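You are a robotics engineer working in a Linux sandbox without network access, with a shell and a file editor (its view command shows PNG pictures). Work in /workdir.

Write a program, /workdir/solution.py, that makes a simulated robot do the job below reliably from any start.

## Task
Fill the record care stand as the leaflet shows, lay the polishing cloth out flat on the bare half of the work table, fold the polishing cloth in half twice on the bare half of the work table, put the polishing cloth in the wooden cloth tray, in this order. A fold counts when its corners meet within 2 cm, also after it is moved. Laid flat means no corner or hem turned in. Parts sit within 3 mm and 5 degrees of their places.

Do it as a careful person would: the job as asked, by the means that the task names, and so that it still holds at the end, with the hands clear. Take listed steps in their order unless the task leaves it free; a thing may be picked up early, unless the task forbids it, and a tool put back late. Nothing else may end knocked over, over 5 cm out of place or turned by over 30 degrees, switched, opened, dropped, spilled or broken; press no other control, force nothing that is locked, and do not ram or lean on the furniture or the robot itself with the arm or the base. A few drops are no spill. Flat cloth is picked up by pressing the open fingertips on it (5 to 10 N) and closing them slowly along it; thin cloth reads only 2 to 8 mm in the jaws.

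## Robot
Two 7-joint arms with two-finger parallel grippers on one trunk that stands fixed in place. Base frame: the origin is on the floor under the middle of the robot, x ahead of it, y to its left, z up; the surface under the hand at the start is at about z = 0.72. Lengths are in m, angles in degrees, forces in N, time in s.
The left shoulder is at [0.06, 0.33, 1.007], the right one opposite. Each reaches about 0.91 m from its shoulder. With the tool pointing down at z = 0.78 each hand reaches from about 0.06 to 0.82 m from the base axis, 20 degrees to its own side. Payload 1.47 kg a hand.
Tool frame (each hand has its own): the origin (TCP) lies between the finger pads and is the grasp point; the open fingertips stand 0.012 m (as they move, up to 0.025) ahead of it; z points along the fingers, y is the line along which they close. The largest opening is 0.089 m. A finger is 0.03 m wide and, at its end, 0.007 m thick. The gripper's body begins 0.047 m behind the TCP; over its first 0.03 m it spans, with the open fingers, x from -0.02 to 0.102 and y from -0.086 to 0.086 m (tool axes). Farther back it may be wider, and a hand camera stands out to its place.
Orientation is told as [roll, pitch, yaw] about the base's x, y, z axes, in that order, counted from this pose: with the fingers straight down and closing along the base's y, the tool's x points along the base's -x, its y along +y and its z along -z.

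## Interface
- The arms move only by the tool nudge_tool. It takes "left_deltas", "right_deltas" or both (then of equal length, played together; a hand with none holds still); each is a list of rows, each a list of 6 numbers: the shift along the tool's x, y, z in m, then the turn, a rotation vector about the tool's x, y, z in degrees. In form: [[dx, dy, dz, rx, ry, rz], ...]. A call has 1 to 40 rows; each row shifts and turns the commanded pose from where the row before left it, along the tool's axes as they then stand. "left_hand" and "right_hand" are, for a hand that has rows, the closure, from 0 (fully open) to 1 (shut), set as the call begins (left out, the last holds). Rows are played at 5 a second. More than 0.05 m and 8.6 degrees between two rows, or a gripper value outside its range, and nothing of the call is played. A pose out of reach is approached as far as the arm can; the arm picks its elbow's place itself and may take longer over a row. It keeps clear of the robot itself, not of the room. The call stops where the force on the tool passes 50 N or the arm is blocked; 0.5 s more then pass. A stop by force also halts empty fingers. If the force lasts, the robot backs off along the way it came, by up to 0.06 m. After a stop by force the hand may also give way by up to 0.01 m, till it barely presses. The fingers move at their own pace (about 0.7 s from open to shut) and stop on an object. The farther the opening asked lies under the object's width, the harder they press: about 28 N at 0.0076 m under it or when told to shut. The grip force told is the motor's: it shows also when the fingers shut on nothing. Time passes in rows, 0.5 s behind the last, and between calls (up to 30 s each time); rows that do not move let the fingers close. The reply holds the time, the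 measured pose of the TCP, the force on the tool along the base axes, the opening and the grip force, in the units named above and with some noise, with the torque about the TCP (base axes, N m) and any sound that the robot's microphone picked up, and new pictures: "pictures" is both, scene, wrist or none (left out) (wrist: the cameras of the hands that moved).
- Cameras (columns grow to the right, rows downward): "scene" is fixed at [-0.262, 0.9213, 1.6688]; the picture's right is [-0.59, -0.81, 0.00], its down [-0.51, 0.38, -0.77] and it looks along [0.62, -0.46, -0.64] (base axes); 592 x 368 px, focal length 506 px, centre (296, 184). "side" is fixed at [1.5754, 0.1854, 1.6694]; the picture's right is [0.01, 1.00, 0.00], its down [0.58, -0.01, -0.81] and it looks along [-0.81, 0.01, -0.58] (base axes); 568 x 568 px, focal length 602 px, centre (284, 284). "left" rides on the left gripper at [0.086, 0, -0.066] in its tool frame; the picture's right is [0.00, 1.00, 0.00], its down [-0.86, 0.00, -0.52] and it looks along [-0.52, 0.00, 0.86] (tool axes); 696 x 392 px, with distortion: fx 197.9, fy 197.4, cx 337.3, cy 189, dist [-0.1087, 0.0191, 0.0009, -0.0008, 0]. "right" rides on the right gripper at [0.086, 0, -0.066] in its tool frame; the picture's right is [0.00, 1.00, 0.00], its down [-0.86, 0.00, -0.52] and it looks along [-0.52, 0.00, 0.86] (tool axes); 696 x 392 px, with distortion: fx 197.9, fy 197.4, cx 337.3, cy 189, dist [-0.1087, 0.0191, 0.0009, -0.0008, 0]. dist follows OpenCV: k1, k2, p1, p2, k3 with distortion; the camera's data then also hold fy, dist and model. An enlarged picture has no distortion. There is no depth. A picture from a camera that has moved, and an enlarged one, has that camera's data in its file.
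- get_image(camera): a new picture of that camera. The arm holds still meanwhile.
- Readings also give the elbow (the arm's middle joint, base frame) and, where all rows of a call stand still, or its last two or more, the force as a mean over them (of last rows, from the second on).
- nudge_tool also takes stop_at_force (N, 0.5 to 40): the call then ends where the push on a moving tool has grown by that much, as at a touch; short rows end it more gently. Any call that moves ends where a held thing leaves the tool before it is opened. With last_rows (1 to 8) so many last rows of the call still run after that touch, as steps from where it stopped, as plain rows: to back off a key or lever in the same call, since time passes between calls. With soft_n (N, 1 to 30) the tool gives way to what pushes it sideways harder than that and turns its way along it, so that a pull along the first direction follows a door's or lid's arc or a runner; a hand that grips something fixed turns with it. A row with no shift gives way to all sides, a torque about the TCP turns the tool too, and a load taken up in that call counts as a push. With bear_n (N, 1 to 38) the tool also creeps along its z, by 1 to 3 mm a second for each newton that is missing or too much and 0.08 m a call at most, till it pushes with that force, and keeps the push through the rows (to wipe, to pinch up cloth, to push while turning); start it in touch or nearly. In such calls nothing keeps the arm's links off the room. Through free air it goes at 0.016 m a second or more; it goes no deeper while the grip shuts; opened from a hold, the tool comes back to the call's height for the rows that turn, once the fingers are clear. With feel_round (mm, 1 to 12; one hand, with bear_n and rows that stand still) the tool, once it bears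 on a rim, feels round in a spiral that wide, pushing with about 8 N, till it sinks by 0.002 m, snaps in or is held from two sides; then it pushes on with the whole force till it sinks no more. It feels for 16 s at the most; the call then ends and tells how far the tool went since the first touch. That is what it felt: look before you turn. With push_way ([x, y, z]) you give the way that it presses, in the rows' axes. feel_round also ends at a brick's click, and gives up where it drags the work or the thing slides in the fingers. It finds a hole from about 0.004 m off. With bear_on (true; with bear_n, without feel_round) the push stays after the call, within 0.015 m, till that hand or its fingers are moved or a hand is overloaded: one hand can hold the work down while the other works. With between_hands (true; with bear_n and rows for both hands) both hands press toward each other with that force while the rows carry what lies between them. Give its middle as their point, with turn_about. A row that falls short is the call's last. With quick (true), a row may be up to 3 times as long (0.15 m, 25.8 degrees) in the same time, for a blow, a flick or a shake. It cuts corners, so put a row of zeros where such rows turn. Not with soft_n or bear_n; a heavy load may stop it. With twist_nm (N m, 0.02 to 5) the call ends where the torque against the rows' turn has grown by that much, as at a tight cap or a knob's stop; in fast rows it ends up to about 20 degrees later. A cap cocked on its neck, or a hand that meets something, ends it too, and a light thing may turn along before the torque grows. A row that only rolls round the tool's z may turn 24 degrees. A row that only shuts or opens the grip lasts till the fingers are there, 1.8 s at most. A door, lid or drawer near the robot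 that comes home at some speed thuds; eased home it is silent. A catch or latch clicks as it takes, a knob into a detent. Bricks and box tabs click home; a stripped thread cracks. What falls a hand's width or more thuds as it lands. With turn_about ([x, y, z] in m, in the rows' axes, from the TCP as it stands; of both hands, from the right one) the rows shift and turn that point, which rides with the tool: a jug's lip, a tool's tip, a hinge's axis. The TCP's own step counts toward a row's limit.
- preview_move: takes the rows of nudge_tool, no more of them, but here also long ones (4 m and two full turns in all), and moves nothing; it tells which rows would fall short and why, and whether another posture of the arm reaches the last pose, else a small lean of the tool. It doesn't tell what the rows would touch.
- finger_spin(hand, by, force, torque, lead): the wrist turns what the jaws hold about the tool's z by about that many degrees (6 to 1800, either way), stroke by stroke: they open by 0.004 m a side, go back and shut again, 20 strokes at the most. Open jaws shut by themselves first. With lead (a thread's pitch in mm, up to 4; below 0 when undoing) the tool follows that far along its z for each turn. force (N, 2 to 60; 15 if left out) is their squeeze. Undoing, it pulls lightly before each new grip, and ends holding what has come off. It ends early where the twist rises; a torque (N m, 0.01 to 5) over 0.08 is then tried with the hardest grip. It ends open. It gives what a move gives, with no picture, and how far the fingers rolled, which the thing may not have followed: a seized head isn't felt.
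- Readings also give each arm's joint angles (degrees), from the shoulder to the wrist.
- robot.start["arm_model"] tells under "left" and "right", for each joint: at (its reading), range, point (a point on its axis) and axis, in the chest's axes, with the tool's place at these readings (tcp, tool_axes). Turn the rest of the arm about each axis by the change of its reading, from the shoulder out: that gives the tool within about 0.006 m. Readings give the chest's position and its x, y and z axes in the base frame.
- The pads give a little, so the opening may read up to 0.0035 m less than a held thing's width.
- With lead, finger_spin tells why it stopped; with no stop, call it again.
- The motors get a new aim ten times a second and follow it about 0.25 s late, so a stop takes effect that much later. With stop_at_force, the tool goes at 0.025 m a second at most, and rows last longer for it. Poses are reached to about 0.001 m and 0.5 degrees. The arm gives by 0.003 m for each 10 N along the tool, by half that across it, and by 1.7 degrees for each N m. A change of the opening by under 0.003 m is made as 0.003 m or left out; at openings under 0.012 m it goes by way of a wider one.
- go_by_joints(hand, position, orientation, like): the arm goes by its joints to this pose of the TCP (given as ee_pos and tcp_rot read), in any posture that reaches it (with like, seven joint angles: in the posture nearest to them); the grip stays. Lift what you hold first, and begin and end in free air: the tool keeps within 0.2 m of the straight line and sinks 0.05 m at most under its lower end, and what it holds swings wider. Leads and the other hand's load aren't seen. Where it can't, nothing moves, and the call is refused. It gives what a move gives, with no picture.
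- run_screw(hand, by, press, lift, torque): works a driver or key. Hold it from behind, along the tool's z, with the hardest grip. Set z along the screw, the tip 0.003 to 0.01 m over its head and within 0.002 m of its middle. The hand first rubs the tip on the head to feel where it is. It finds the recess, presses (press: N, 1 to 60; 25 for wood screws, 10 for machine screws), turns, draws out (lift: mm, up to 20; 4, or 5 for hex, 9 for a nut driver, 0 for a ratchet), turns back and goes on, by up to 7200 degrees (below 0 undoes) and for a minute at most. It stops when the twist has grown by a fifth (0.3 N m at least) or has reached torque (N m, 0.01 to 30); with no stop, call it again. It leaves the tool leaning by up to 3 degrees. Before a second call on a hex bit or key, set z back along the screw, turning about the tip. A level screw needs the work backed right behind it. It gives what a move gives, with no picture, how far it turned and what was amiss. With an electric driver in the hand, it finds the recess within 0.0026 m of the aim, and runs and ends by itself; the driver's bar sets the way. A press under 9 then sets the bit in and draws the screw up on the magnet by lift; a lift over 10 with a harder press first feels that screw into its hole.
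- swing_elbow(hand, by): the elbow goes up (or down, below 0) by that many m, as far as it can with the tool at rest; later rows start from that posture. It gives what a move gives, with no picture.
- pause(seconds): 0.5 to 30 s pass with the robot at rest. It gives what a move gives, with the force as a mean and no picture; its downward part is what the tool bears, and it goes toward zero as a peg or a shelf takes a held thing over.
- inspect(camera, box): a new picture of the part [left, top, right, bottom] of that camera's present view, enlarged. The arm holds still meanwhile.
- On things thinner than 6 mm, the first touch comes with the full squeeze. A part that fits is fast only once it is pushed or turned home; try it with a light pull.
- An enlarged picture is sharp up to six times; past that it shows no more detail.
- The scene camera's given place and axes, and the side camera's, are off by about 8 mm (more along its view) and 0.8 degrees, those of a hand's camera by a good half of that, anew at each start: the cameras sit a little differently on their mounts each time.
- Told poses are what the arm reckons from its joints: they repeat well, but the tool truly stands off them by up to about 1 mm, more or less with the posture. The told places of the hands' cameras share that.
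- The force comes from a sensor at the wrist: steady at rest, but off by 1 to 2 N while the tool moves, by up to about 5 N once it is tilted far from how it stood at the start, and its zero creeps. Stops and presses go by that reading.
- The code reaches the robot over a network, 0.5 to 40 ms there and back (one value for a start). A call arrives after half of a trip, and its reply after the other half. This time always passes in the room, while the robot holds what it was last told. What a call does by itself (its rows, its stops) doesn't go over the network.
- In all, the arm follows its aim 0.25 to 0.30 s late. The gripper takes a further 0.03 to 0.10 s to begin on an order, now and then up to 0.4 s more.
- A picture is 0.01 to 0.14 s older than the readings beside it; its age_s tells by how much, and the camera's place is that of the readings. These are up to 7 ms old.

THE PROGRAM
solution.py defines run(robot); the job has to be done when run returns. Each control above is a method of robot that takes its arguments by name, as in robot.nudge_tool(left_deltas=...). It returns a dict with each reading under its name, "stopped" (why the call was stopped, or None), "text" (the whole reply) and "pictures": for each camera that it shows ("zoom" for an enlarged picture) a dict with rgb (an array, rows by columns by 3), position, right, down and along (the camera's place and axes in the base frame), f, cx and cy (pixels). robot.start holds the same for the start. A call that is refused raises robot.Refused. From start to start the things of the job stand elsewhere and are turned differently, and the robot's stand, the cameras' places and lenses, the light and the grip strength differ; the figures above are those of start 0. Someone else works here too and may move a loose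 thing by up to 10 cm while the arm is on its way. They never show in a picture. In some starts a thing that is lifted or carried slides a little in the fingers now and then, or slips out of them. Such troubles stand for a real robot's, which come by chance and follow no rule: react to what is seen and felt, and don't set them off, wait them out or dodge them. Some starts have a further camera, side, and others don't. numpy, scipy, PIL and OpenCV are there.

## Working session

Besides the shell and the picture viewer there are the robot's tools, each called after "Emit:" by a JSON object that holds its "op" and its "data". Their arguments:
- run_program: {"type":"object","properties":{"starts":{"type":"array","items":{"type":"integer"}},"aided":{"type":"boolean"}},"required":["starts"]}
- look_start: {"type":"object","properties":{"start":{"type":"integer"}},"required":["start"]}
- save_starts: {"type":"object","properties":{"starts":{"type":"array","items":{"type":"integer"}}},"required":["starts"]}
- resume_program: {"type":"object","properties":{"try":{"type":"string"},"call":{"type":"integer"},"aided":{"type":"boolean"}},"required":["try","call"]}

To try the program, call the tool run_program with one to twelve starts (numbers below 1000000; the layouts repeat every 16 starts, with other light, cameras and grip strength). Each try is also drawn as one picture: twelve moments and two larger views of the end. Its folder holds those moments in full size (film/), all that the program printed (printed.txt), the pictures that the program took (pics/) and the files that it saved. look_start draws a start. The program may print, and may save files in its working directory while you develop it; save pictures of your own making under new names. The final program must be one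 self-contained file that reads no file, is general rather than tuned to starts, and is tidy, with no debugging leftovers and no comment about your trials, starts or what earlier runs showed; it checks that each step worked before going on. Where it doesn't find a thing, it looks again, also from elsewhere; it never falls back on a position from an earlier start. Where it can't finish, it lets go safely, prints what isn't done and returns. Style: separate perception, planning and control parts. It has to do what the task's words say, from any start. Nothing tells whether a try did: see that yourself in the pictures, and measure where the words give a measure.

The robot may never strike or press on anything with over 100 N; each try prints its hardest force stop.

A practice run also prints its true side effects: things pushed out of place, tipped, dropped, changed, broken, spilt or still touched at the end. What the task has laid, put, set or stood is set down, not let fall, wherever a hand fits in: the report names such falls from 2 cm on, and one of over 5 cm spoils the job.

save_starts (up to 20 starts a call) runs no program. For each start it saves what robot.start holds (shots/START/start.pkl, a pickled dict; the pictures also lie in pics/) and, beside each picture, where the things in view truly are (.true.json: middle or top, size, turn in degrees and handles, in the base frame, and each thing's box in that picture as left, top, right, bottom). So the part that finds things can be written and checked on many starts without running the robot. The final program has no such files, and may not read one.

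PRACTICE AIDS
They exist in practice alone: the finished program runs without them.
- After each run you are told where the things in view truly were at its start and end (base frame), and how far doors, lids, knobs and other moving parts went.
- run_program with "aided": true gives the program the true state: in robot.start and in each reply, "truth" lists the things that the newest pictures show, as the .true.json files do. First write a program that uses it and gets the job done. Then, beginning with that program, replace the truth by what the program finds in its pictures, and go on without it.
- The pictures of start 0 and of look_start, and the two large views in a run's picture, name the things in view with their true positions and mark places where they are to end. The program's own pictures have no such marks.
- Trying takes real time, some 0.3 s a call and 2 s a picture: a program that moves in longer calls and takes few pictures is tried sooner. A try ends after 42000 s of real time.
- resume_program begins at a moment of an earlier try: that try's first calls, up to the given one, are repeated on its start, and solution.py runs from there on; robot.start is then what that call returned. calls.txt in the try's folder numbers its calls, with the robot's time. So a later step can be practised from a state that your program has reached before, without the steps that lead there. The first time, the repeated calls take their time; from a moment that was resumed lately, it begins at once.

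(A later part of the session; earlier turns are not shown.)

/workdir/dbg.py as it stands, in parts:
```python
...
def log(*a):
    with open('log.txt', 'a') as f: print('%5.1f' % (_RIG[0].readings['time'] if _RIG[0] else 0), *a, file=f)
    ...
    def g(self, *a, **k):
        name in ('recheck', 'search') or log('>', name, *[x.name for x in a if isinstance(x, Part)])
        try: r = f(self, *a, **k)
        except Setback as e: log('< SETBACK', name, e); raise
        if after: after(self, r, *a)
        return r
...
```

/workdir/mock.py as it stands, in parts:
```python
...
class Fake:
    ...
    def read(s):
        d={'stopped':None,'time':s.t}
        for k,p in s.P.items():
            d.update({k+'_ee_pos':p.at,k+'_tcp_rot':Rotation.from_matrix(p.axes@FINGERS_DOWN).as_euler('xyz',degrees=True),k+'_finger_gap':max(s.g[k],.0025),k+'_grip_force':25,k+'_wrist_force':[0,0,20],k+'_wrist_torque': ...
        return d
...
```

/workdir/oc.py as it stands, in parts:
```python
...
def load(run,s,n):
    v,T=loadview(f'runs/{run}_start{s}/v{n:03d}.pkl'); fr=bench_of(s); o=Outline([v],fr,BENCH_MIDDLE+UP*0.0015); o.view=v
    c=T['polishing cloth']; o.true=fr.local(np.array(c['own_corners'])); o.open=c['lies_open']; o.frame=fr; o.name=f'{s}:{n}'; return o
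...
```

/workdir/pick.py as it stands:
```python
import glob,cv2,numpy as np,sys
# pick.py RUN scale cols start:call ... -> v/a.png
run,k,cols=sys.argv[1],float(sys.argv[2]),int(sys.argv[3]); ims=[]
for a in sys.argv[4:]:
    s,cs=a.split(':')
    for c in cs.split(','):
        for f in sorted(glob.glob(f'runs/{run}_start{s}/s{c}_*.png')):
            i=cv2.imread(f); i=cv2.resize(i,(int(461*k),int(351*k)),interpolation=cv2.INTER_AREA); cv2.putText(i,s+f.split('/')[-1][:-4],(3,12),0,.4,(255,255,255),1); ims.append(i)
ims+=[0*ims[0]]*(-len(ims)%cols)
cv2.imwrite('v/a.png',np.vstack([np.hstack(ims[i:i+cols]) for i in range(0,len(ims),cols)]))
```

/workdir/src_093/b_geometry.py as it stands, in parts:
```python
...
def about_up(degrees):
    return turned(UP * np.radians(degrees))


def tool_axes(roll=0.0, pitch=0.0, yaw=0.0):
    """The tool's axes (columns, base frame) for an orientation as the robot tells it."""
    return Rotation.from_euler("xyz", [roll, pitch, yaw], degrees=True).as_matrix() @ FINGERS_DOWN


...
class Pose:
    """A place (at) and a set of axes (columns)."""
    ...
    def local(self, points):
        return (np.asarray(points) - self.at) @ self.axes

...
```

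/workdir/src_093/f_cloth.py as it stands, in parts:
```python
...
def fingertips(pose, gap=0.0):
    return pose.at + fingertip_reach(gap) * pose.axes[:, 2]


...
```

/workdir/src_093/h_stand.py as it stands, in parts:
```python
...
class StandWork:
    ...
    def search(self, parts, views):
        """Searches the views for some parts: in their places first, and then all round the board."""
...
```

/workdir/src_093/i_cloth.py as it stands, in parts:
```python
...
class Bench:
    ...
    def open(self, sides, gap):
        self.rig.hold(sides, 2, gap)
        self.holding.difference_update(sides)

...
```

```bash
cd /workdir && python f2.py 083 084 085 086 087 088 089 090 2>&1 | cut -c1-230; ls runs | sed 's/_start.*//' | sort | uniq -c | tail -16
```

```text
083_start25 shear far -3 near -1 offL 5.7 offR 2.2 gapL 12.3 g20 gapR 2.4  => lag vs far-inner: fo 45 ni -14 no 26 dy [ 36. -53.  30.] z [  1.   4.   1. -10.] top 23 MEET  107
083_start29 shear far -5 near -3 offL 5.2 offR 3.4 gapL 11.6 g28 gapR 2.7  => lag vs far-inner: fo 55 ni -9 no 41 dy [92. -1. 99.] z [  1. -28.   1. -15.] top 24 MEET  115
083_start3 shear far -3 near -2 offL 4.9 offR 1.4 gapL 2.9 g28 gapR 2.9  => lag vs far-inner: fo 18 ni -2 no 14 dy [ 9. -1. 15.] z [1. 1. 2. 6.] top 28 MEET  23
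083_start30 shear far -2 near -1 offL 2.5 offR 3.0 gapL 3.6 g4 gapR 3.2  => lag vs far-inner: fo 18 ni 3 no 17 dy [ 5.  5. 20.] z [1. 1. 1. 8.] top 24 MEET  26
083_start32 shear far -1 near -1 offL 7.8 offR 4.6 gapL 3.6 g27 gapR 3.9  => lag vs far-inner: fo -1 ni -4 no -4 dy [-2.  5.  7.] z [1. 2. 7. 6.] top 11 MEET  11
085_start1 shear far 5 near 3 offL 6.3 offR 0.2 gapL 11.2 g26 gapR 4.0  offL 7.5 offR 4.2 gapL 9.6 g28 gapR 4.0  => lag vs far-inner: fo 2 ni -291 no -284 dy [  2. -12.  -6.] z [7. 5. 1. 1.] top 30 MEET  293
085_start13 shear far -4 near -6 offL 4.5 offR -2.7 gapL 5.3 g4 gapR 3.9  => lag vs far-inner: fo -2 ni 5 no 0 dy [-6. -7. -1.] z [ 1.  1. 13.  9.] top 13 MEET  13
085_start25 shear far -6 near -6 offL 6.2 offR 0.6 gapL 6.8 g6 gapR 2.9  => lag vs far-inner: fo 18 ni 3 no 2 dy [ 0. -6.  1.] z [ 1.  1. 12. 10.] top 17 MEET  19
085_start27 shear far 5 near 5 offL 6.1 offR 1.8 gapL 3.2 g8 gapR 3.5  => lag vs far-inner: fo 16 ni -2 no 16 dy [12.  3. 11.] z [1. 1. 3. 7.] top 27 MEET  21
085_start32 shear far -1 near -3 offL 6.7 offR 3.7 gapL 3.9 g27 gapR 2.7  => lag vs far-inner: fo -1 ni -1 no -3 dy [1. 5. 8.] z [ 1.  2. 12. 10.] top 13 MEET  13
086_start32 shear far -8 near -6 offL 7.6 offR 1.5 gapL 3.9 g10 gapR 2.4  LEN 243 => lag vs far-inner: fo 19 ni 2 no 1 dy [ 3. -1.  4.] z [1. 1. 9. 7.] top 18 MEET  20
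086_start7 shear far -4 near -5 offL 7.0 offR 0.5 gapL 3.3 g15 gapR 4.4  LEN 244 => lag vs far-inner: fo 34 ni 4 no 1 dy [1. 2. 4.] z [1. 1. 5. 4.] top 35 MEET  34
087_start18 shear far -7 near -2 offL 7.0 offR 0.9 gapL 12.0 g27 gapR 4.0  LEN 249 => lag vs far-inner: fo -12 ni -310 no -313 dy [ 5. -1. -2.] z [1. 1. 1. 1.] top 28 MEET  313
087_start29 shear far -7 near -5 offL 7.1 offR 0.9 gapL 2.7 g28 gapR 2.4  LEN 249 => lag vs far-inner: fo -9 ni -306 no -311 dy [-4.  0. -3.] z [3. 1. 5. 4.] top 30 MEET  311
087_start32 shear far -2 near -3 offL 8.4 offR -0.1 gapL 2.7 g12 gapR 3.6  LEN 259 => lag vs far-inner: fo -5 ni -305 no -302 dy [ 2. -3.  2.] z [ 1.  1. 13.  4.] top 29 MEET  305
090_start1 shear far -8 near -9 offL 8.0 offR 0.3 gapL 12.0 g26 gapR 4.0  LEN 234 => lag vs far-inner: fo -7 ni -301 no -307 dy [  3. -14. -13.] z [1. 1. 7. 6.] top 30 MEET  307
090_start18 shear far -9 near -2 offL 7.8 offR 1.8 gapL 7.2 g25 gapR 4.0  LEN 232 => lag vs far-inner: fo -17 ni -301 no -302 dy [  2. -13. -12.] z [13.  1.  2.  1.] top 29 MEET  302
090_start25 shear far -5 near -4 offL 7.7 offR 1.9 gapL 8.4 g8 gapR 3.5  LEN 235 => lag vs far-inner: fo -6 ni -306 no -307 dy [ -1. -16. -16.] z [2. 1. 7. 1.] top 30 MEET  307
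090_start27 shear far -3 near -2 offL 10.6 offR 3.0 gapL 8.0 g10 gapR 3.2  LEN 235 => lag vs far-inner: fo -8 ni -301 no -302 dy [  2. -16. -15.] z [3. 1. 4. 3.] top 29 MEET  302
090_start29 shear far -5 near 0 offL 4.9 offR -0.3 gapL 4.1 g28 gapR 3.2  LEN 244 => lag vs far-inner: fo 16 ni 0 no 2 dy [ 0. -3. -2.] z [ 1.  1. 16.  2.] top 16 MEET  21
090_start30 shear far -5 near -1 offL 5.4 offR 0.5 gapL 6.5 g21 gapR 3.6  LEN 238 => lag vs far-inner: fo 18 ni 1 no 1 dy [-1. -5. -1.] z [ 1.  1. 11.  7.] top 18 MEET  20
090_start4 shear far -6 near -5 offL 7.6 offR -0.4 gapL 8.5 g7 gapR 3.7  LEN 233 => lag vs far-inner: fo -8 ni -302 no -305 dy [  1. -12. -13.] z [6. 6. 5. 1.] top 29 MEET  305
090_start7 shear far -2 near -2 offL 8.9 offR 1.6 gapL 3.5 g28 gapR 4.4  LEN 235 => lag vs far-inner: fo -10 ni -311 no -311 dy [ 3. -6. -4.] z [2. 1. 4. 3.] top 29 MEET  311
090_start8 shear far -6 near -8 offL 4.6 offR -2.9 gapL 9.7 g28 gapR 2.4  LEN 230 => lag vs far-inner: fo -5 ni -294 no -301 dy [-2. -2. -2.] z [2. 1. 9. 7.] top 32 MEET  301
      1 078
      1 079
      1 080
      1 081
      8 082
      8 083
      1 084
     12 085
     12 086
     12 087
      1 088
      1 089
     12 090
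      1 091
      1 092
     12 093
```

```bash
cd /workdir && python pick.py 093 0.85 4 '13:268,269,287' '18:24*,268' '32:162,180' '5:14*' '3:327' '6:29*' '30:28*' '4:29*,314' '29:29*' 2>&1; ls runs/093_start{13,18,5,3,6,30,4,29}/*{pinched,taken}* | sed 's/runs.093_//' | tr '\n' ' '
```

```text
start13/s268_pinched_left.png start13/s287_taken_right.png start13/s312_taken_right.png start18/s249_pinched_left.png start18/s268_taken_right.png start18/s293_taken_right.png start29/s290_pinched_left.png start29/s309_taken_right.png start29/s334_taken_right.png start3/s327_pinched_left.png start3/s346_taken_right.png start3/s371_taken_right.png start30/s287_pinched_left.png start30/s306_taken_right.png start30/s331_taken_right.png start4/s295_pinched_left.png start4/s314_taken_right.png start4/s339_taken_right.png start5/s141_pinched_left.png start5/s160_taken_right.png start5/s185_taken_right.png start6/s298_pinched_left.png start6/s317_taken_right.png start6/s342_taken_right.png 
```

View /workdir/v/a.png

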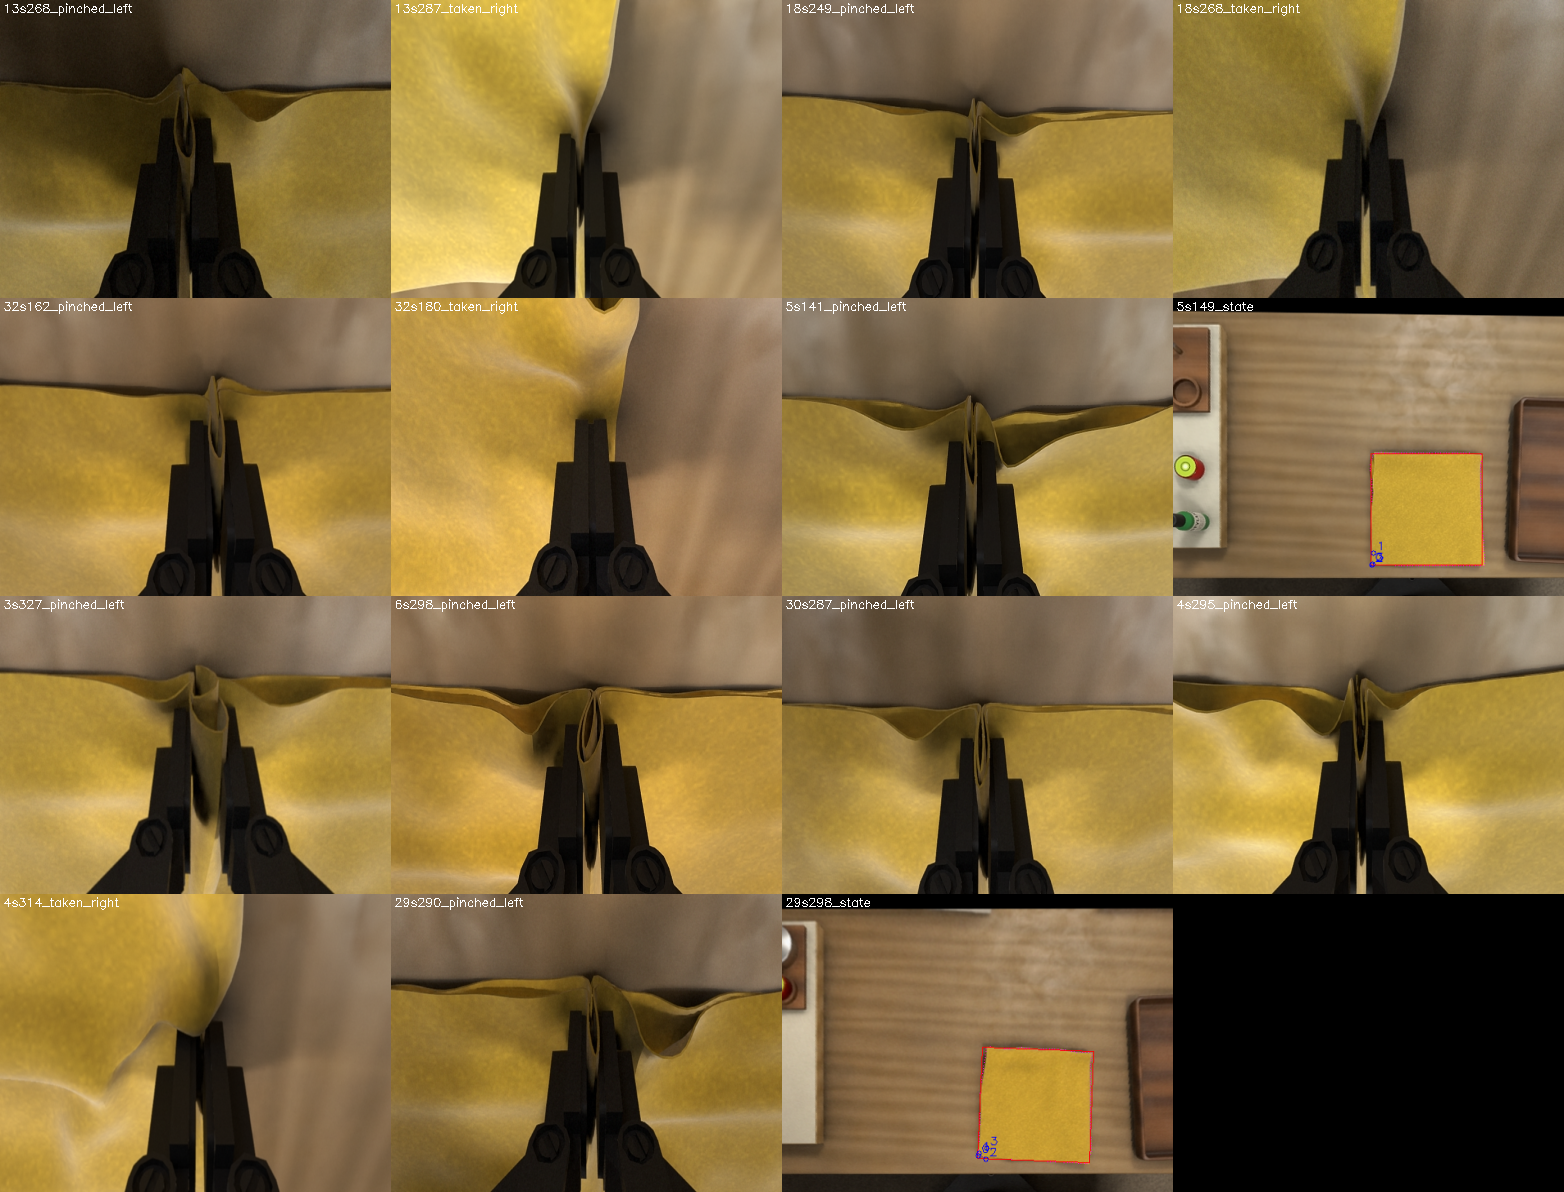

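```bash
cd /workdir && python pick.py 093 0.66 6 '1:096,115,140,166,185,210,239,263,285,304,328,337,371' '32:220,242,259,265' '18:319,335,353,377' '8:302,321,345,368' '3:122,147,171,195,215'; for s in 1 32 18 8; do tail -5 runs/093_start$s/log.txt | cut -c1-260; done
```

```text
675.0 #372 nudge 17  l [ 341.4  581.2 1051.2] [-0.1 -0.2 79.8] gap 0.0 g22 F[ 0.4 -0.1 -0.3] 
675.9 #373 nudge 2  r [ 360.2 -359.9 1050.4] [ -0.1   0.1 -50. ] gap 0.0 g23 F[0.4 0.2 0.4] 
676.9 #374 nudge 2  l [ 340.4  579.4 1050.3] [-0.1 -0.2 79.8] gap 0.0 g22 F[ 0.3  0.  -0.1] 
677.8 #375 nudge 2  r [ 360.2 -359.9 1050.4] [ -0.1   0.1 -50. ] gap 0.0 g23 F[0.2 0.4 0.3] 
677.8 done real 5957
497.7 #266 nudge 14  l [ 340.4  581.7 1050.6] [-0.1  0.1 79.9] gap 0.0 g20 F[ 0.2  0.3 -1. ] 
498.6 #267 nudge 2  r [ 360.2 -359.6 1050.4] [  0.1   0.1 -49.8] gap 40.5 g0 F[0.  0.2 0.1] 
499.6 #268 nudge 2  r [ 359.8 -360.8 1050.4] [  0.1   0.1 -50.4] gap 40.5 g0 F[0. 0. 0.] 
500.6 #269 nudge 2  l [ 340.2  579.5 1050.6] [ 0.3 -0.1 79.8] gap 0.0 g20 F[-0.3 -0.1 -0.6] 
500.6 done real 4252
707.3 #378 nudge 16  l [ 339.8  580.3 1050.4] [-0.2  0.1 80.3] gap 0.0 g23 F[ 0.9  0.  -0.4] 
708.3 #379 nudge 2  r [ 359.7 -360.  1049.5] [  0.1   0.  -50.1] gap 40.0 g0 F[ 0.6 -0.1 -0.3] 
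709.3 #380 nudge 2  l [ 339.9  580.  1050.4] [ 0.1 -0.3 79.7] gap 0.0 g23 F[ 0.8  0.  -0.4] 
710.2 #381 nudge 2  r [ 359.5 -359.8 1050.7] [  0.1   0.  -50.1] gap 40.0 g0 F[ 0.6 -0.1 -0.2] 
710.2 done real 5938
667.7 #369 nudge 14  l [ 341.7  580.6 1049. ] [-0.1  0.2 79.8] gap 0.0 g22 F[-0.2  0.   0.7] 
668.7 #370 nudge 2  r [ 359.3 -360.8 1049.7] [  0.2   0.  -49.9] gap 40.0 g0 F[-0.1 -0.1  0.2] 
669.6 #371 nudge 2  r [ 360.5 -359.8 1049.7] [  0.2   0.  -49.9] gap 40.0 g0 F[-0.4  0.   0.3] 
670.6 #372 nudge 2  l [ 339.9  580.7 1049.9] [-0.1  0.1 80.2] gap 0.0 g22 F[-0.1  0.3  0.6] 
670.6 done real 5961
```

View /workdir/v/a.png

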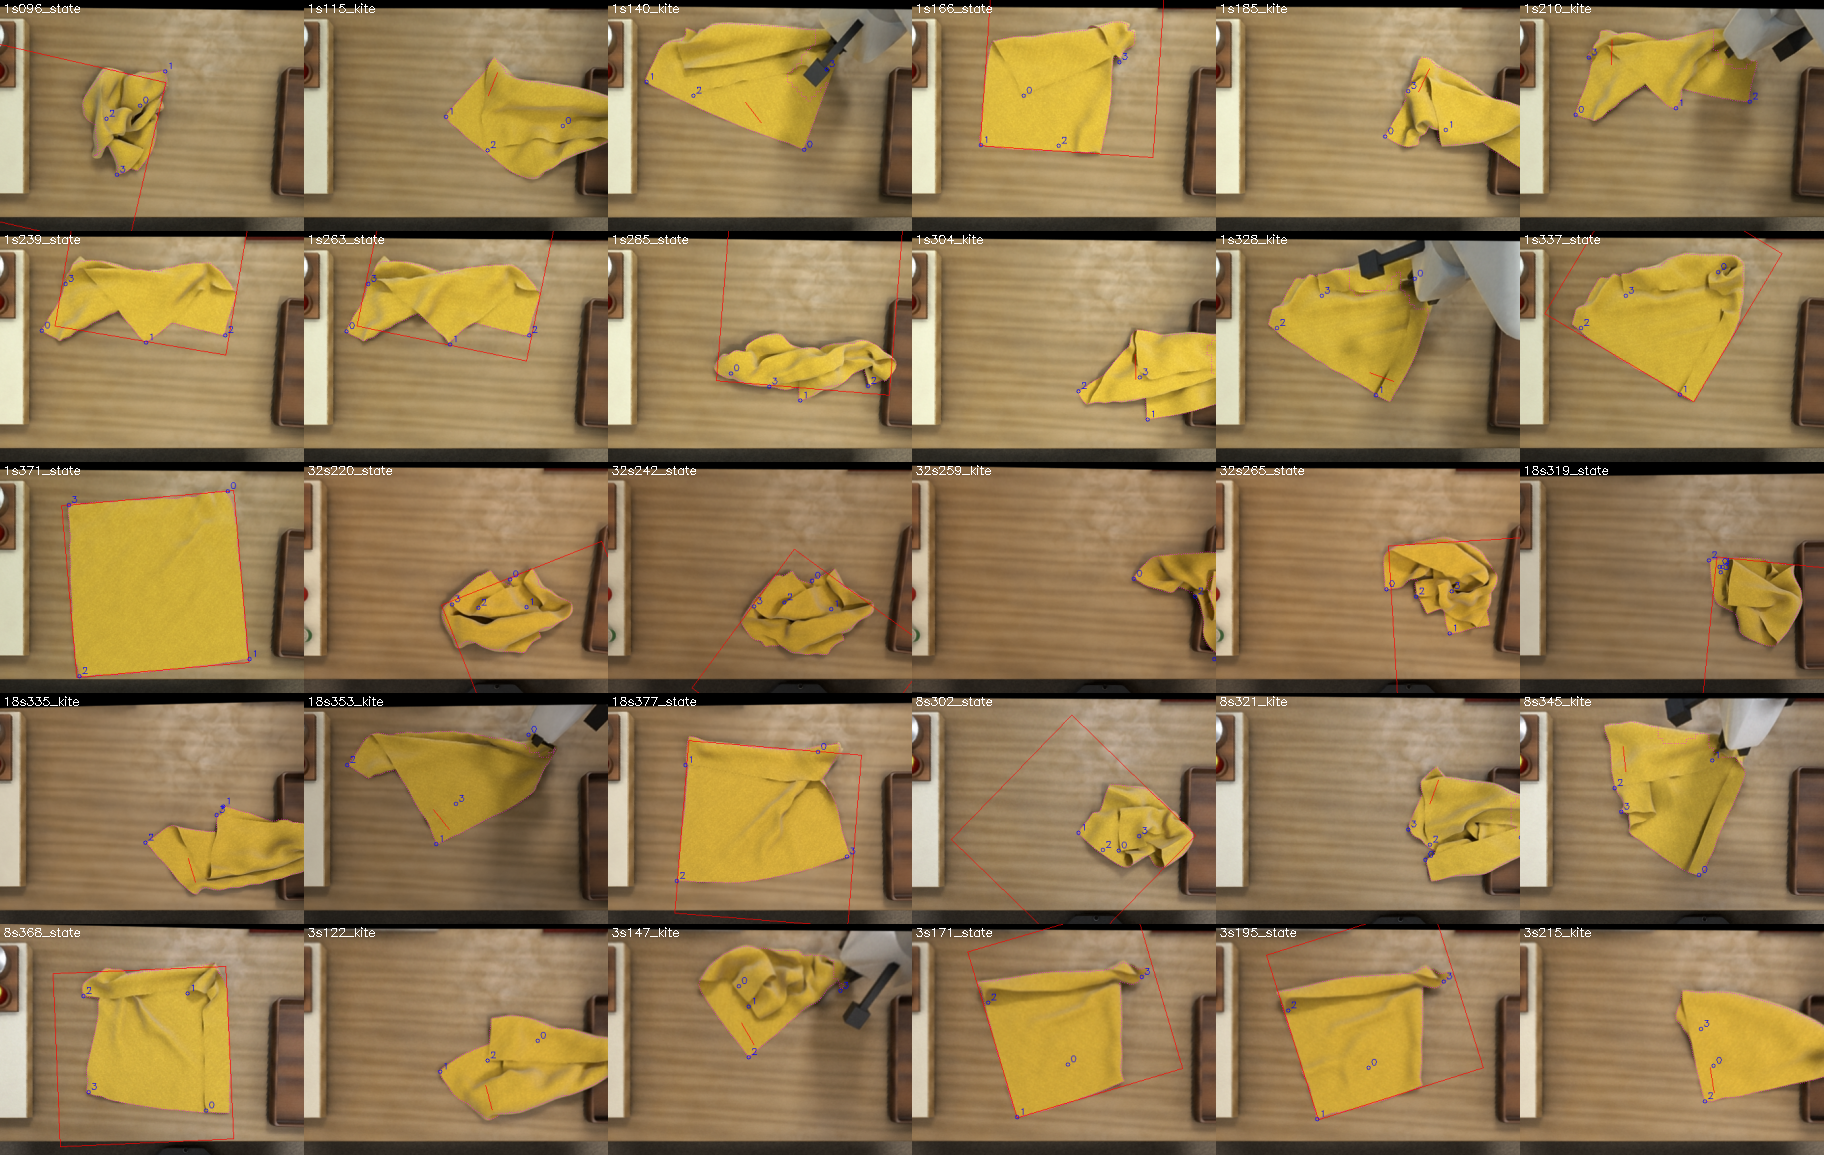

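```bash
cd /workdir && cat > f4.py <<'E'
import glob,re,sys,numpy as np,ast,pickle
from lib import *
np.set_printoptions(precision=0,suppress=True,linewidth=200)
for d in sorted(sum([glob.glob('runs/'+p+'*') for p in sys.argv[1:]],[])):
    try: L=open(d+'/log.txt').read().split('\n')
    except: continue
    s=int(d.split('start')[1]); b=pickle.load(open('cache/bench%d.pkl'%s,'rb')); fr=Pose(b[2],b[3])
    cur=None; taken=None; hist=[]
    for i,l in enumerate(L):
        for m in re.finditer(r' ([r]) \[([^\]]*)\] \[([^\]]*)\] gap ([\d.-]+) g(-?\d+) F\[([^\]]*)\]',l):
            cur=(Pose(np.array(m.group(2).split(),float)/1000,tool_axes(*np.array(m.group(3).split(),float))),float(m.group(4)),int(m.group(5)),np.array(m.group(6).split(),float)); hist.append(cur)
        m=re.search(r'TRUE (\[\[.*\]\]) open ([\d.]+) top (\d+)',l)
        if 'SEEN f2' in l: sl=l; k0=np.array(ast.literal_eval(re.search(r'TRUE (\[\[.*\]\])',L[i+1]).group(1)),float)
        if re.search(r'> (settle|put_away)',l): what=l.split()[-1]
        if 'GAPS taken' in l: taken=1
        if m and taken:
            taken=None; k=np.array(ast.literal_eval(m.group(1)),float)
            yaw=float(re.search(r'\] ([-\d.]+) sides',sl).group(1)); ax=about_up(yaw)[:,0]
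            t=fr.local(fingertips(hist[-3][0],.034))*1000
            dep=(k0@ax+157.5-(t@ax-17))
            o=np.argsort(k0[:,2],kind='stable')
            print(d[5:],what,'inner finger to crease',dep[o],'moved',((k-k0)@ax)[o],'z',[round(h[0].at[2]*1000,1) for h in hist[-3:]],'gaps',[h[1] for h in hist[-3:]],'g',cur[2],sl.split('excess')[-1])
E
python f4.py 085 086 090 093
```

```text
085_start13 put_away inner finger to crease [24. 26. 31. 27.] moved [9. 8. 9. 8.] z [np.float64(746.3), np.float64(746.5), np.float64(746.3)] gaps [34.5, 22.8, 3.7] g 24  [3.6 2.4]
085_start25 put_away inner finger to crease [42. 23. 28. 26.] moved [6. 6. 6. 8.] z [np.float64(745.7), np.float64(746.2), np.float64(746.2)] gaps [34.1, 22.0, 3.5] g 22  [5.  1.7]
085_start32 put_away inner finger to crease [27. 28. 28. 26.] moved [6. 6. 6. 6.] z [np.float64(746.1), np.float64(746.5), np.float64(746.4)] gaps [33.9, 21.9, 3.6] g 27  [4.8 5.1]
086_start32 put_away inner finger to crease [43. 25. 26. 25.] moved [5. 5. 6. 6.] z [np.float64(746.2), np.float64(746.4), np.float64(746.3)] gaps [33.9, 21.9, 3.6] g 26  [6. 2.]
086_start7 put_away inner finger to crease [54. 20. 24. 22.] moved [2. 4. 4. 5.] z [np.float64(746.1), np.float64(746.2), np.float64(746.6)] gaps [33.7, 21.6, 4.4] g 8  [7.  1.3]
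090_start29 settle inner finger to crease [25. 41. 25. 27.] moved [6. 6. 6. 9.] z [np.float64(746.5), np.float64(746.9), np.float64(746.9)] gaps [34.3, 22.4, 3.6] g 27  [4.6 0.7]
090_start29 put_away inner finger to crease [38. 24. 25. 30.] moved [9. 9. 9. 9.] z [np.float64(746.1), np.float64(746.5), np.float64(746.4)] gaps [34.3, 22.4, 3.2] g 28  [5.5 3.2]
090_start30 settle inner finger to crease [41. 23. 24. 24.] moved [ 8.  8.  8. 10.] z [np.float64(746.1), np.float64(746.5), np.float64(746.3)] gaps [33.6, 22.0, 3.6] g 27  [4.2 3.4]
090_start30 put_away inner finger to crease [37. 22. 24. 25.] moved [10. 10. 10. 10.] z [np.float64(746.1), np.float64(746.5), np.float64(746.1)] gaps [34.8, 22.0, 3.2] g 27  [5.1 4.1]
093_start13 settle inner finger to crease [43. 25. 31. 28.] moved [ 6.  7.  9. 10.] z [np.float64(745.9), np.float64(746.8), np.float64(746.5)] gaps [34.5, 22.8, 3.7] g 24  [2.1 1.8]
093_start13 put_away inner finger to crease [37. 24. 32. 30.] moved [9. 8. 8. 8.] z [np.float64(746.0), np.float64(746.6), np.float64(746.3)] gaps [34.5, 21.6, 3.7] g 24  [5.7 5.6]
093_start18 settle inner finger to crease [43. 24. 24. 23.] moved [ 7.  8.  8. 10.] z [np.float64(746.0), np.float64(746.4), np.float64(746.6)] gaps [33.6, 22.0, 3.2] g 28  [ 2.1 -0.3]
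093_start18 put_away inner finger to crease [36. 21. 23. 21.] moved [ 9.  9. 10. 10.] z [np.float64(745.9), np.float64(746.3), np.float64(746.4)] gaps [34.4, 22.8, 3.2] g 28  [5.6 3.9]
093_start25 settle inner finger to crease [25. 27. 27. 34.] moved [4. 4. 5. 6.] z [np.float64(746.0), np.float64(746.6), np.float64(747.2)] gaps [33.7, 22.0, 0.9] g 21  [ 1.2 -3.4]
093_start25 put_away inner finger to crease [28. 30. 31. 36.] moved [ 2.  2.  1. 10.] z [np.float64(745.8), np.float64(746.3), np.float64(746.4)] gaps [34.1, 22.0, 2.0] g 22  [-2.   2.1]
093_start29 settle inner finger to crease [37. 30. 21. 26.] moved [7. 7. 7. 8.] z [np.float64(746.1), np.float64(746.6), np.float64(746.8)] gaps [34.3, 22.4, 3.2] g 28  [ 3.  -1.3]
093_start29 put_away inner finger to crease [32. 30. 21. 27.] moved [8. 7. 8. 8.] z [np.float64(746.1), np.float64(746.6), np.float64(746.7)] gaps [34.3, 22.4, 3.2] g 28  [4.8 5.4]
093_start3 settle inner finger to crease [23. 23. 40. 23.] moved [ 9.  8.  8. 11.] z [np.float64(746.1), np.float64(746.9), np.float64(746.8)] gaps [34.6, 21.8, 3.2] g 28  [3.9 1.5]
093_start3 put_away inner finger to crease [23. 23. 36. 25.] moved [8. 7. 7. 8.] z [np.float64(745.9), np.float64(746.7), np.float64(746.7)] gaps [34.6, 21.8, 3.2] g 28  [5.7 5.2]
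093_start30 settle inner finger to crease [24. 25. 26. 24.] moved [11. 11. 11. 11.] z [np.float64(746.0), np.float64(746.3), np.float64(746.7)] gaps [34.4, 21.7, 3.2] g 27  [3.7 0.9]
093_start30 put_away inner finger to crease [25. 27. 28. 26.] moved [9. 8. 9. 9.] z [np.float64(746.1), np.float64(746.5), np.float64(746.5)] gaps [34.8, 21.7, 3.2] g 26  [3.4 2.5]
093_start32 settle inner finger to crease [36. 17. 29. 31.] moved [ 3.  3. 18.  3.] z [np.float64(746.1), np.float64(746.4), np.float64(746.2)] gaps [33.9, 22.8, 0.0] g 22  [4.4 0.9]
093_start4 settle inner finger to crease [27. 32. 21. 39.] moved [ 6.  6.  6. 14.] z [np.float64(746.3), np.float64(747.1), np.float64(752.0)] gaps [34.8, 22.6, 3.0] g 28  [ 4.5 -4. ]
093_start4 put_away inner finger to crease [28. 33. 49. 22.] moved [7. 7. 6. 7.] z [np.float64(746.7), np.float64(747.3), np.float64(747.0)] gaps [34.0, 22.6, 3.3] g 28  [4.2 1.8]
093_start5 settle inner finger to crease [40. 23. 24. 23.] moved [ 9.  9.  9. 10.] z [np.float64(746.0), np.float64(746.7), np.float64(746.7)] gaps [33.5, 22.0, 3.7] g 28  [ 4.5 -0.4]
093_start5 put_away inner finger to crease [37. 23. 25. 25.] moved [9. 9. 9. 9.] z [np.float64(746.1), np.float64(746.5), np.float64(746.7)] gaps [34.7, 21.7, 3.7] g 28  [4.6 2.7]
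093_start6 settle inner finger to crease [22. 24. 23. 23.] moved [11. 11. 11. 11.] z [np.float64(746.4), np.float64(746.9), np.float64(746.8)] gaps [33.8, 22.0, 3.4] g 23  [3.1 2. ]
093_start6 put_away inner finger to crease [25. 25. 25. 26.] moved [10. 10. 10.  9.] z [np.float64(746.5), np.float64(746.6), np.float64(746.6)] gaps [35.0, 21.7, 3.4] g 23  [3.4 3.4]
093_start8 settle inner finger to crease [25.  7. 36. 23.] moved [ 4.  5. 19.  5.] z [np.float64(745.7), np.float64(746.6), np.float64(746.3)] gaps [34.4, 20.4, 2.0] g 6  [11.9  7.3]
```

```bash
cd /workdir && for d in runs/08[3-9]* runs/09[03]*; do [ -f $d/log.txt ] && grep -A1 "SEEN f2" $d/log.txt | grep -v '^--' | paste - - | sed -E "s/.*SEEN f2 area ([0-9.]+) \[[^]]*\] ([-0-9.]+) sides (.*) corners (\[[^]]*\]) excess (\[[^]]*\]).*top ([0-9]+).*MEET ([0-9]+)/\7 top \6 ${d#runs/} a\1 \2 \3 c\4 e\5/"; done | sort -n | awk '$1<70' | tr -s ' '
```

```text
4 top 11 093_start6 a0.25 -1.4 [-3. -2. -2. -2.] [1. 2. 0. 2.] c[1. 2. 3. 2.] e[3.1 2. ]
4 top 14 093_start6 a0.26 -85.5 [-4. -3. -3. -3.] [1. 1. 0. 2.] c[-1. 2. 1. 1.] e[3.4 3.4]
4 top 15 093_start6 a0.26 -4.7 [-3. -3. -3. -3.] [1. 2. 2. 2.] c[-1. 2. 2. 2.] e[3.2 2.1]
5 top 21 093_start6 a0.26 -86.3 [-5. -2. -4. -2.] [-1. 0. -1. 2.] c[-2. 2. -1. 1.] e[5.2 2.8]
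6 top 19 093_start30 a0.26 -96.7 [-5. -2. -3. -2.] [ 1. 1. -1. 2.] c[-1. 4. -1. 3.] e[4.7 0.8]
6 top 20 093_start3 a0.26 -89.4 [-5. -3. -4. -4.] [-1. -0. -2. -1.] c[-2. 2. 5. 0.] e[6.8 4.5]
7 top 13 093_start30 a0.25 -3.1 [-3. -2. -2. -2.] [ 1. 2. -1. 1.] c[-1. 3. 3. 3.] e[3.7 0.9]
7 top 14 093_start30 a0.26 -95.6 [-3. -3. -2. -3.] [ 2. 1. -0. 2.] c[-1. 4. -1. 3.] e[3.4 2.5]
7 top 15 093_start30 a0.26 -3.7 [-4. -2. -3. -3.] [ 1. 2. -1. 1.] c[-1. 3. 2. 2.] e[4. 1.8]
8 top 19 093_start5 a0.26 -91.8 [-4. -2. -5. -2.] [-2. 1. -2. 2.] c[-1. 2. 1. 1.] e[5.9 1.6]
9 top 20 093_start18 a0.26 -88.2 [-4. -3. -5. -3.] [-2. 1. -4. 2.] c[ 0. 2. 4. -0.] e[7.3 3.5]
10 top 20 086_start32 a0.26 -95.6 [-5. -3. -5. -3.] [-2. 1. -2. 2.] c[-0. 3. -1. -0.] e[6.6 2. ]
11 top 11 083_start32 a0.26 -1.9 [-3. -4. -3. -3.] [-0. 1. -1. 0.] c[-0. 1. 2. -1.] e[4.5 3.1]
11 top 11 083_start32 a0.26 -97.1 [-4. -5. -3. -4.] [ 0. -1. -1. -1.] c[-1. 2. 2. 1.] e[4.3 4.9]
11 top 11 084_start29 a0.25 -1.5 [-3. -2. -3. -2.] [-1. 2. -1. 2.] c[-0. 3. 3. 1.] e[3.8 0.6]
11 top 18 083_start32 a0.26 -97.4 [-4. -4. -3. -4.] [-1. -0. -2. 0.] c[-2. 2. 1. -1.] e[5.5 3.8]
11 top 18 090_start30 a0.26 -96.4 [-4. -3. -4. -3.] [-2. 1. -2. 1.] c[-2. 2. -2. 0.] e[6.3 3.1]
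11 top 19 085_start25 a0.26 -86.5 [-3. -2. -3. -2.] [-1. 2. -2. 2.] c[-2. 3. 3. 2.] e[ 5.4 -0.2]
11 top 25 093_start29 a0.26 -85.6 [-4. -5. -4. -4.] [-1. 2. -1. 2.] c[3. 3. 4. 2.] e[5.7 4.4]
13 top 13 085_start13 a0.25 -3.4 [-3. -2. -3. -2.] [0. 2. 1. 1.] c[-1. 3. 2. 2.] e[3.5 0.3]
13 top 13 085_start32 a0.26 -1.3 [-3. -5. -3. -2.] [ 1. 2. -2. 0.] c[-2. 1. 1. -1.] e[4.4 3.9]
13 top 13 085_start32 a0.26 -96.4 [-4. -6. -3. -3.] [ 1. 1. -0. 1.] c[0. 3. 1. 2.] e[4.8 5.1]
13 top 16 093_start3 a0.26 -89.6 [-3. -3. -6. -4.] [-1. -1. -1. -1.] c[3. 3. 1. 2.] e[5.7 5.2]
13 top 19 085_start13 a0.26 -85.6 [-5. -2. -4. -2.] [-1. 1. -2. 2.] c[-1. 3. 3. 2.] e[5.8 2. ]
13 top 20 093_start29 a0.26 -1.5 [-4. -4. -3. -3.] [-1. 4. -0. 5.] c[2. 2. 7. 3.] e[4.7 3. ]
13 top 20 093_start29 a0.26 -86.7 [-3. -6. -4. -4.] [-1. 2. -1. 1.] c[4. 4. 3. 4.] e[4.8 5.4]
14 top 13 085_start13 a0.26 -86.6 [-3. -2. -3. -2.] [ 0. 1. -0. 1.] c[-1. 4. 3. 3.] e[3.6 2.4]
14 top 15 093_start5 a0.26 -91.1 [-3. -2. -4. -5.] [-1. -0. -1. 0.] c[-1. 3. -2. 1.] e[4.6 2.7]
14 top 15 093_start5 a0.26 0.6 [-3. -2. -5. -2.] [-1. 2. -1. 1.] c[-1. -0. 4. 1.] e[4.7 0.5]
14 top 16 093_start3 a0.26 -3.3 [-3. -3. -6. -3.] [-0. 0. -0. -1.] c[1. 0. 3. 1.] e[4.1 4. ]
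14 top 19 085_start32 a0.26 -96.2 [-4. -5. -4. -3.] [-1. 1. -2. 0.] c[-0. 2. 2. 1.] e[5.6 4.5]
15 top 16 093_start18 a0.26 -88.5 [-3. -3. -4. -3.] [-2. 1. -2. 1.] c[1. 2. 1. 2.] e[5.6 3.9]
15 top 16 093_start18 a0.26 1.2 [-3. -2. -6. -2.] [-2. 2. -1. 3.] c[-1. -1. 5. 1.] e[4.7 2.5]
15 top 21 090_start29 a0.26 -86.3 [-5. -2. -4. -2.] [-1. 1. -2. 1.] c[-1. 3. -1. 2.] e[6.5 2.1]
16 top 15 090_start30 a0.26 -2.9 [-4. -3. -5. -3.] [-2. 2. -2. 2.] c[ 1. -1. 2. -0.] e[5.9 2.1]
16 top 15 090_start30 a0.26 -96.4 [-3. -3. -4. -3.] [-1. 1. -2. 2.] c[-0. 3. -4. 1.] e[5.1 4.1]
16 top 16 093_start13 a0.26 -87.5 [-4. -5. -5. -5.] [-2. -1. -2. -1.] c[1. 4. 3. 6.] e[5.7 5.6]
16 top 18 093_start29 a0.25 -2.3 [-2. -3. -3. -2.] [0. 4. 2. 4.] c[-1. 3. 5. 4.] e[ 3. -1.3]
17 top 15 090_start29 a0.26 0.0 [-3. -3. -5. -3.] [-2. 0. -2. 1.] c[-1. -1. 2. 2.] e[5.7 1.5]
17 top 16 090_start29 a0.26 -87.4 [-3. -3. -4. -2.] [-2. 0. -2. 0.] c[-1. 2. -2. 3.] e[5.5 3.2]
17 top 16 093_start3 a0.26 -1.6 [-3. -3. -3. -3.] [-0. 2. -1. 1.] c[-3. 3. 5. 2.] e[3.9 1.5]
17 top 21 093_start13 a0.27 -86.0 [-6. -5. -5. -4.] [-1. -1. -2. -1.] c[-2. 2. 6. 6.] e[7.5 5.9]
18 top 16 093_start5 a0.26 0.2 [-3. -3. -2. -2.] [-1. 2. -2. 3.] c[-3. 2. 4. 1.] e[ 4.5 -0.4]
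18 top 17 093_start13 a0.26 1.2 [-4. -3. -7. -3.] [-1. 2. -1. -0.] c[1. 2. 8. 7.] e[5.1 3.8]
18 top 18 086_start32 a0.26 -96.7 [-4. -3. -4. -2.] [-2. 2. -1. 3.] c[ 3. 4. -2. 1.] e[6. 2.]
18 top 28 086_start7 a0.26 -89.6 [-5. -2. -8. -2.] [-3. -0. -3. 2.] c[-1. 2. 4. 2.] e[8.1 2.5]
19 top 17 085_start25 a0.25 -2.3 [-3. -3. -4. -2.] [-0. 4. -1. 2.] c[-2. 3. 3. 0.] e[4.2 0.2]
19 top 17 085_start25 a0.26 -86.6 [-3. -3. -3. -2.] [-1. 3. -2. 2.] c[0. 4. 2. 2.] e[5. 1.7]
19 top 18 093_start32 a0.25 1.6 [-5. -3. -3. -3.] [0. 4. 1. 5.] c[-0. 5. 7. 6.] e[4.4 0.9]
20 top 18 086_start32 a0.26 -1.0 [-3. -4. -3. -2.] [ 0. 4. -1. 2.] c[-2. 2. 0. 1.] e[4.1 0.8]
20 top 18 090_start30 a0.26 -3.5 [-3. -5. -3. -3.] [-0. 2. -1. 1.] c[-3. 1. 2. 0.] e[4.2 3.4]
20 top 19 093_start18 a0.25 0.1 [-2. -4. -3. -1.] [-0. 5. 1. 4.] c[-1. 3. 5. 2.] e[ 2.1 -0.3]
21 top 16 090_start29 a0.26 -2.5 [-3. -4. -3. -2.] [1. 3. 0. 2.] c[-2. 2. 3. 3.] e[4.6 0.7]
21 top 19 093_start13 a0.25 0.3 [-3. -3. -2. -3.] [2. 4. 1. 1.] c[-2. 5. 7. 4.] e[2.1 1.8]
21 top 19 093_start4 a0.25 -3.4 [-4. -3. -3. -3.] [ 1. 3. -1. 5.] c[4. 5. 5. 6.] e[ 4.5 -4. ]
21 top 27 085_start27 a0.27 -0.2 [-9. -2. -7. -2.] [-4. 3. -2. 1.] c[2. 3. 1. 7.] e[12.4 2. ]
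21 top 27 085_start27 a0.27 0.3 [-8. -2. -8. -3.] [-4. 2. -3. 1.] c[2. 1. 2. 7.] e[12.9 1.9]
23 top 28 083_start3 a0.27 -0.7 [-14. -3. -4. -3.] [-4. 1. -1. 0.] c[ 3. 3. -1. 3.] e[11.4 3.6]
23 top 32 093_start4 a0.26 -90.9 [-3. -4. -6. -4.] [-1. 1. 3. 3.] c[4. 3. 7. 4.] e[4.2 3.2]
26 top 24 083_start30 a0.27 0.0 [ -6. -7. -12. -5.] [-1. 2. -1. 0.] c[6. 5. 2. 9.] e[9.3 7. ]
26 top 27 093_start4 a0.26 -1.8 [-4. -4. -8. -4.] [-0. 2. -0. 4.] c[ 4. 3. 11. 5.] e[4.2 0.7]
27 top 28 093_start4 a0.25 -89.7 [-4. -3. -5. -3.] [0. 2. 3. 4.] c[3. 3. 8. 6.] e[4.2 1.8]
32 top 36 093_start25 a0.25 -85.9 [-1. -3. -1. -4.] [4. 3. 2. 3.] c[1. 6. 3. 5.] e[-2. 2.1]
33 top 21 093_start32 a0.27 -95.6 [ -5. -3. -10. -13.] [ 1. 0. -0. 2.] c[3. 4. 7. 5.] e[8.9 6.9]
33 top 22 093_start32 a0.27 3.5 [ -7. -3. -8. -11.] [-1. 3. -1. 4.] c[ 2. 5. 10. 6.] e[9. 6.4]
33 top 36 093_start25 a0.24 -0.9 [-2. -1. -2. -2.] [4. 5. 2. 5.] c[2. 8. 4. 5.] e[ 1.2 -3.4]
33 top 36 093_start25 a0.25 -1.7 [-1. -2. -1. -2.] [4. 4. 2. 4.] c[2. 7. 4. 5.] e[-2.1 -1.5]
34 top 23 086_start7 a0.26 -88.7 [-4. -2. -6. -2.] [-2. 2. -2. 3.] c[2. 5. 3. 1.] e[7. 1.3]
34 top 35 086_start7 a0.25 -0.1 [-2. -3. -2. -2.] [1. 3. 1. 5.] c[-2. 4. 8. 2.] e[ 1.9 -1.3]
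39 top 40 093_start25 a0.26 -82.8 [ -3. -2. -10. -1.] [-1. 4. -2. 2.] c[-1. 8. -3. 3.] e[ 8.8 -2.2]
43 top 22 093_start8 a0.27 -5.5 [-15. -9. -5. -8.] [-3. 3. -1. 2.] c[ 5. 3. 4. 10.] e[11.9 7.3]
62 top 25 093_start8 a0.28 -4.9 [ -6. -3. -20. -17.] [ 1. 1. -1. 2.] c[ 5. 1. 9. 10.] e[16.5 8.2]
```

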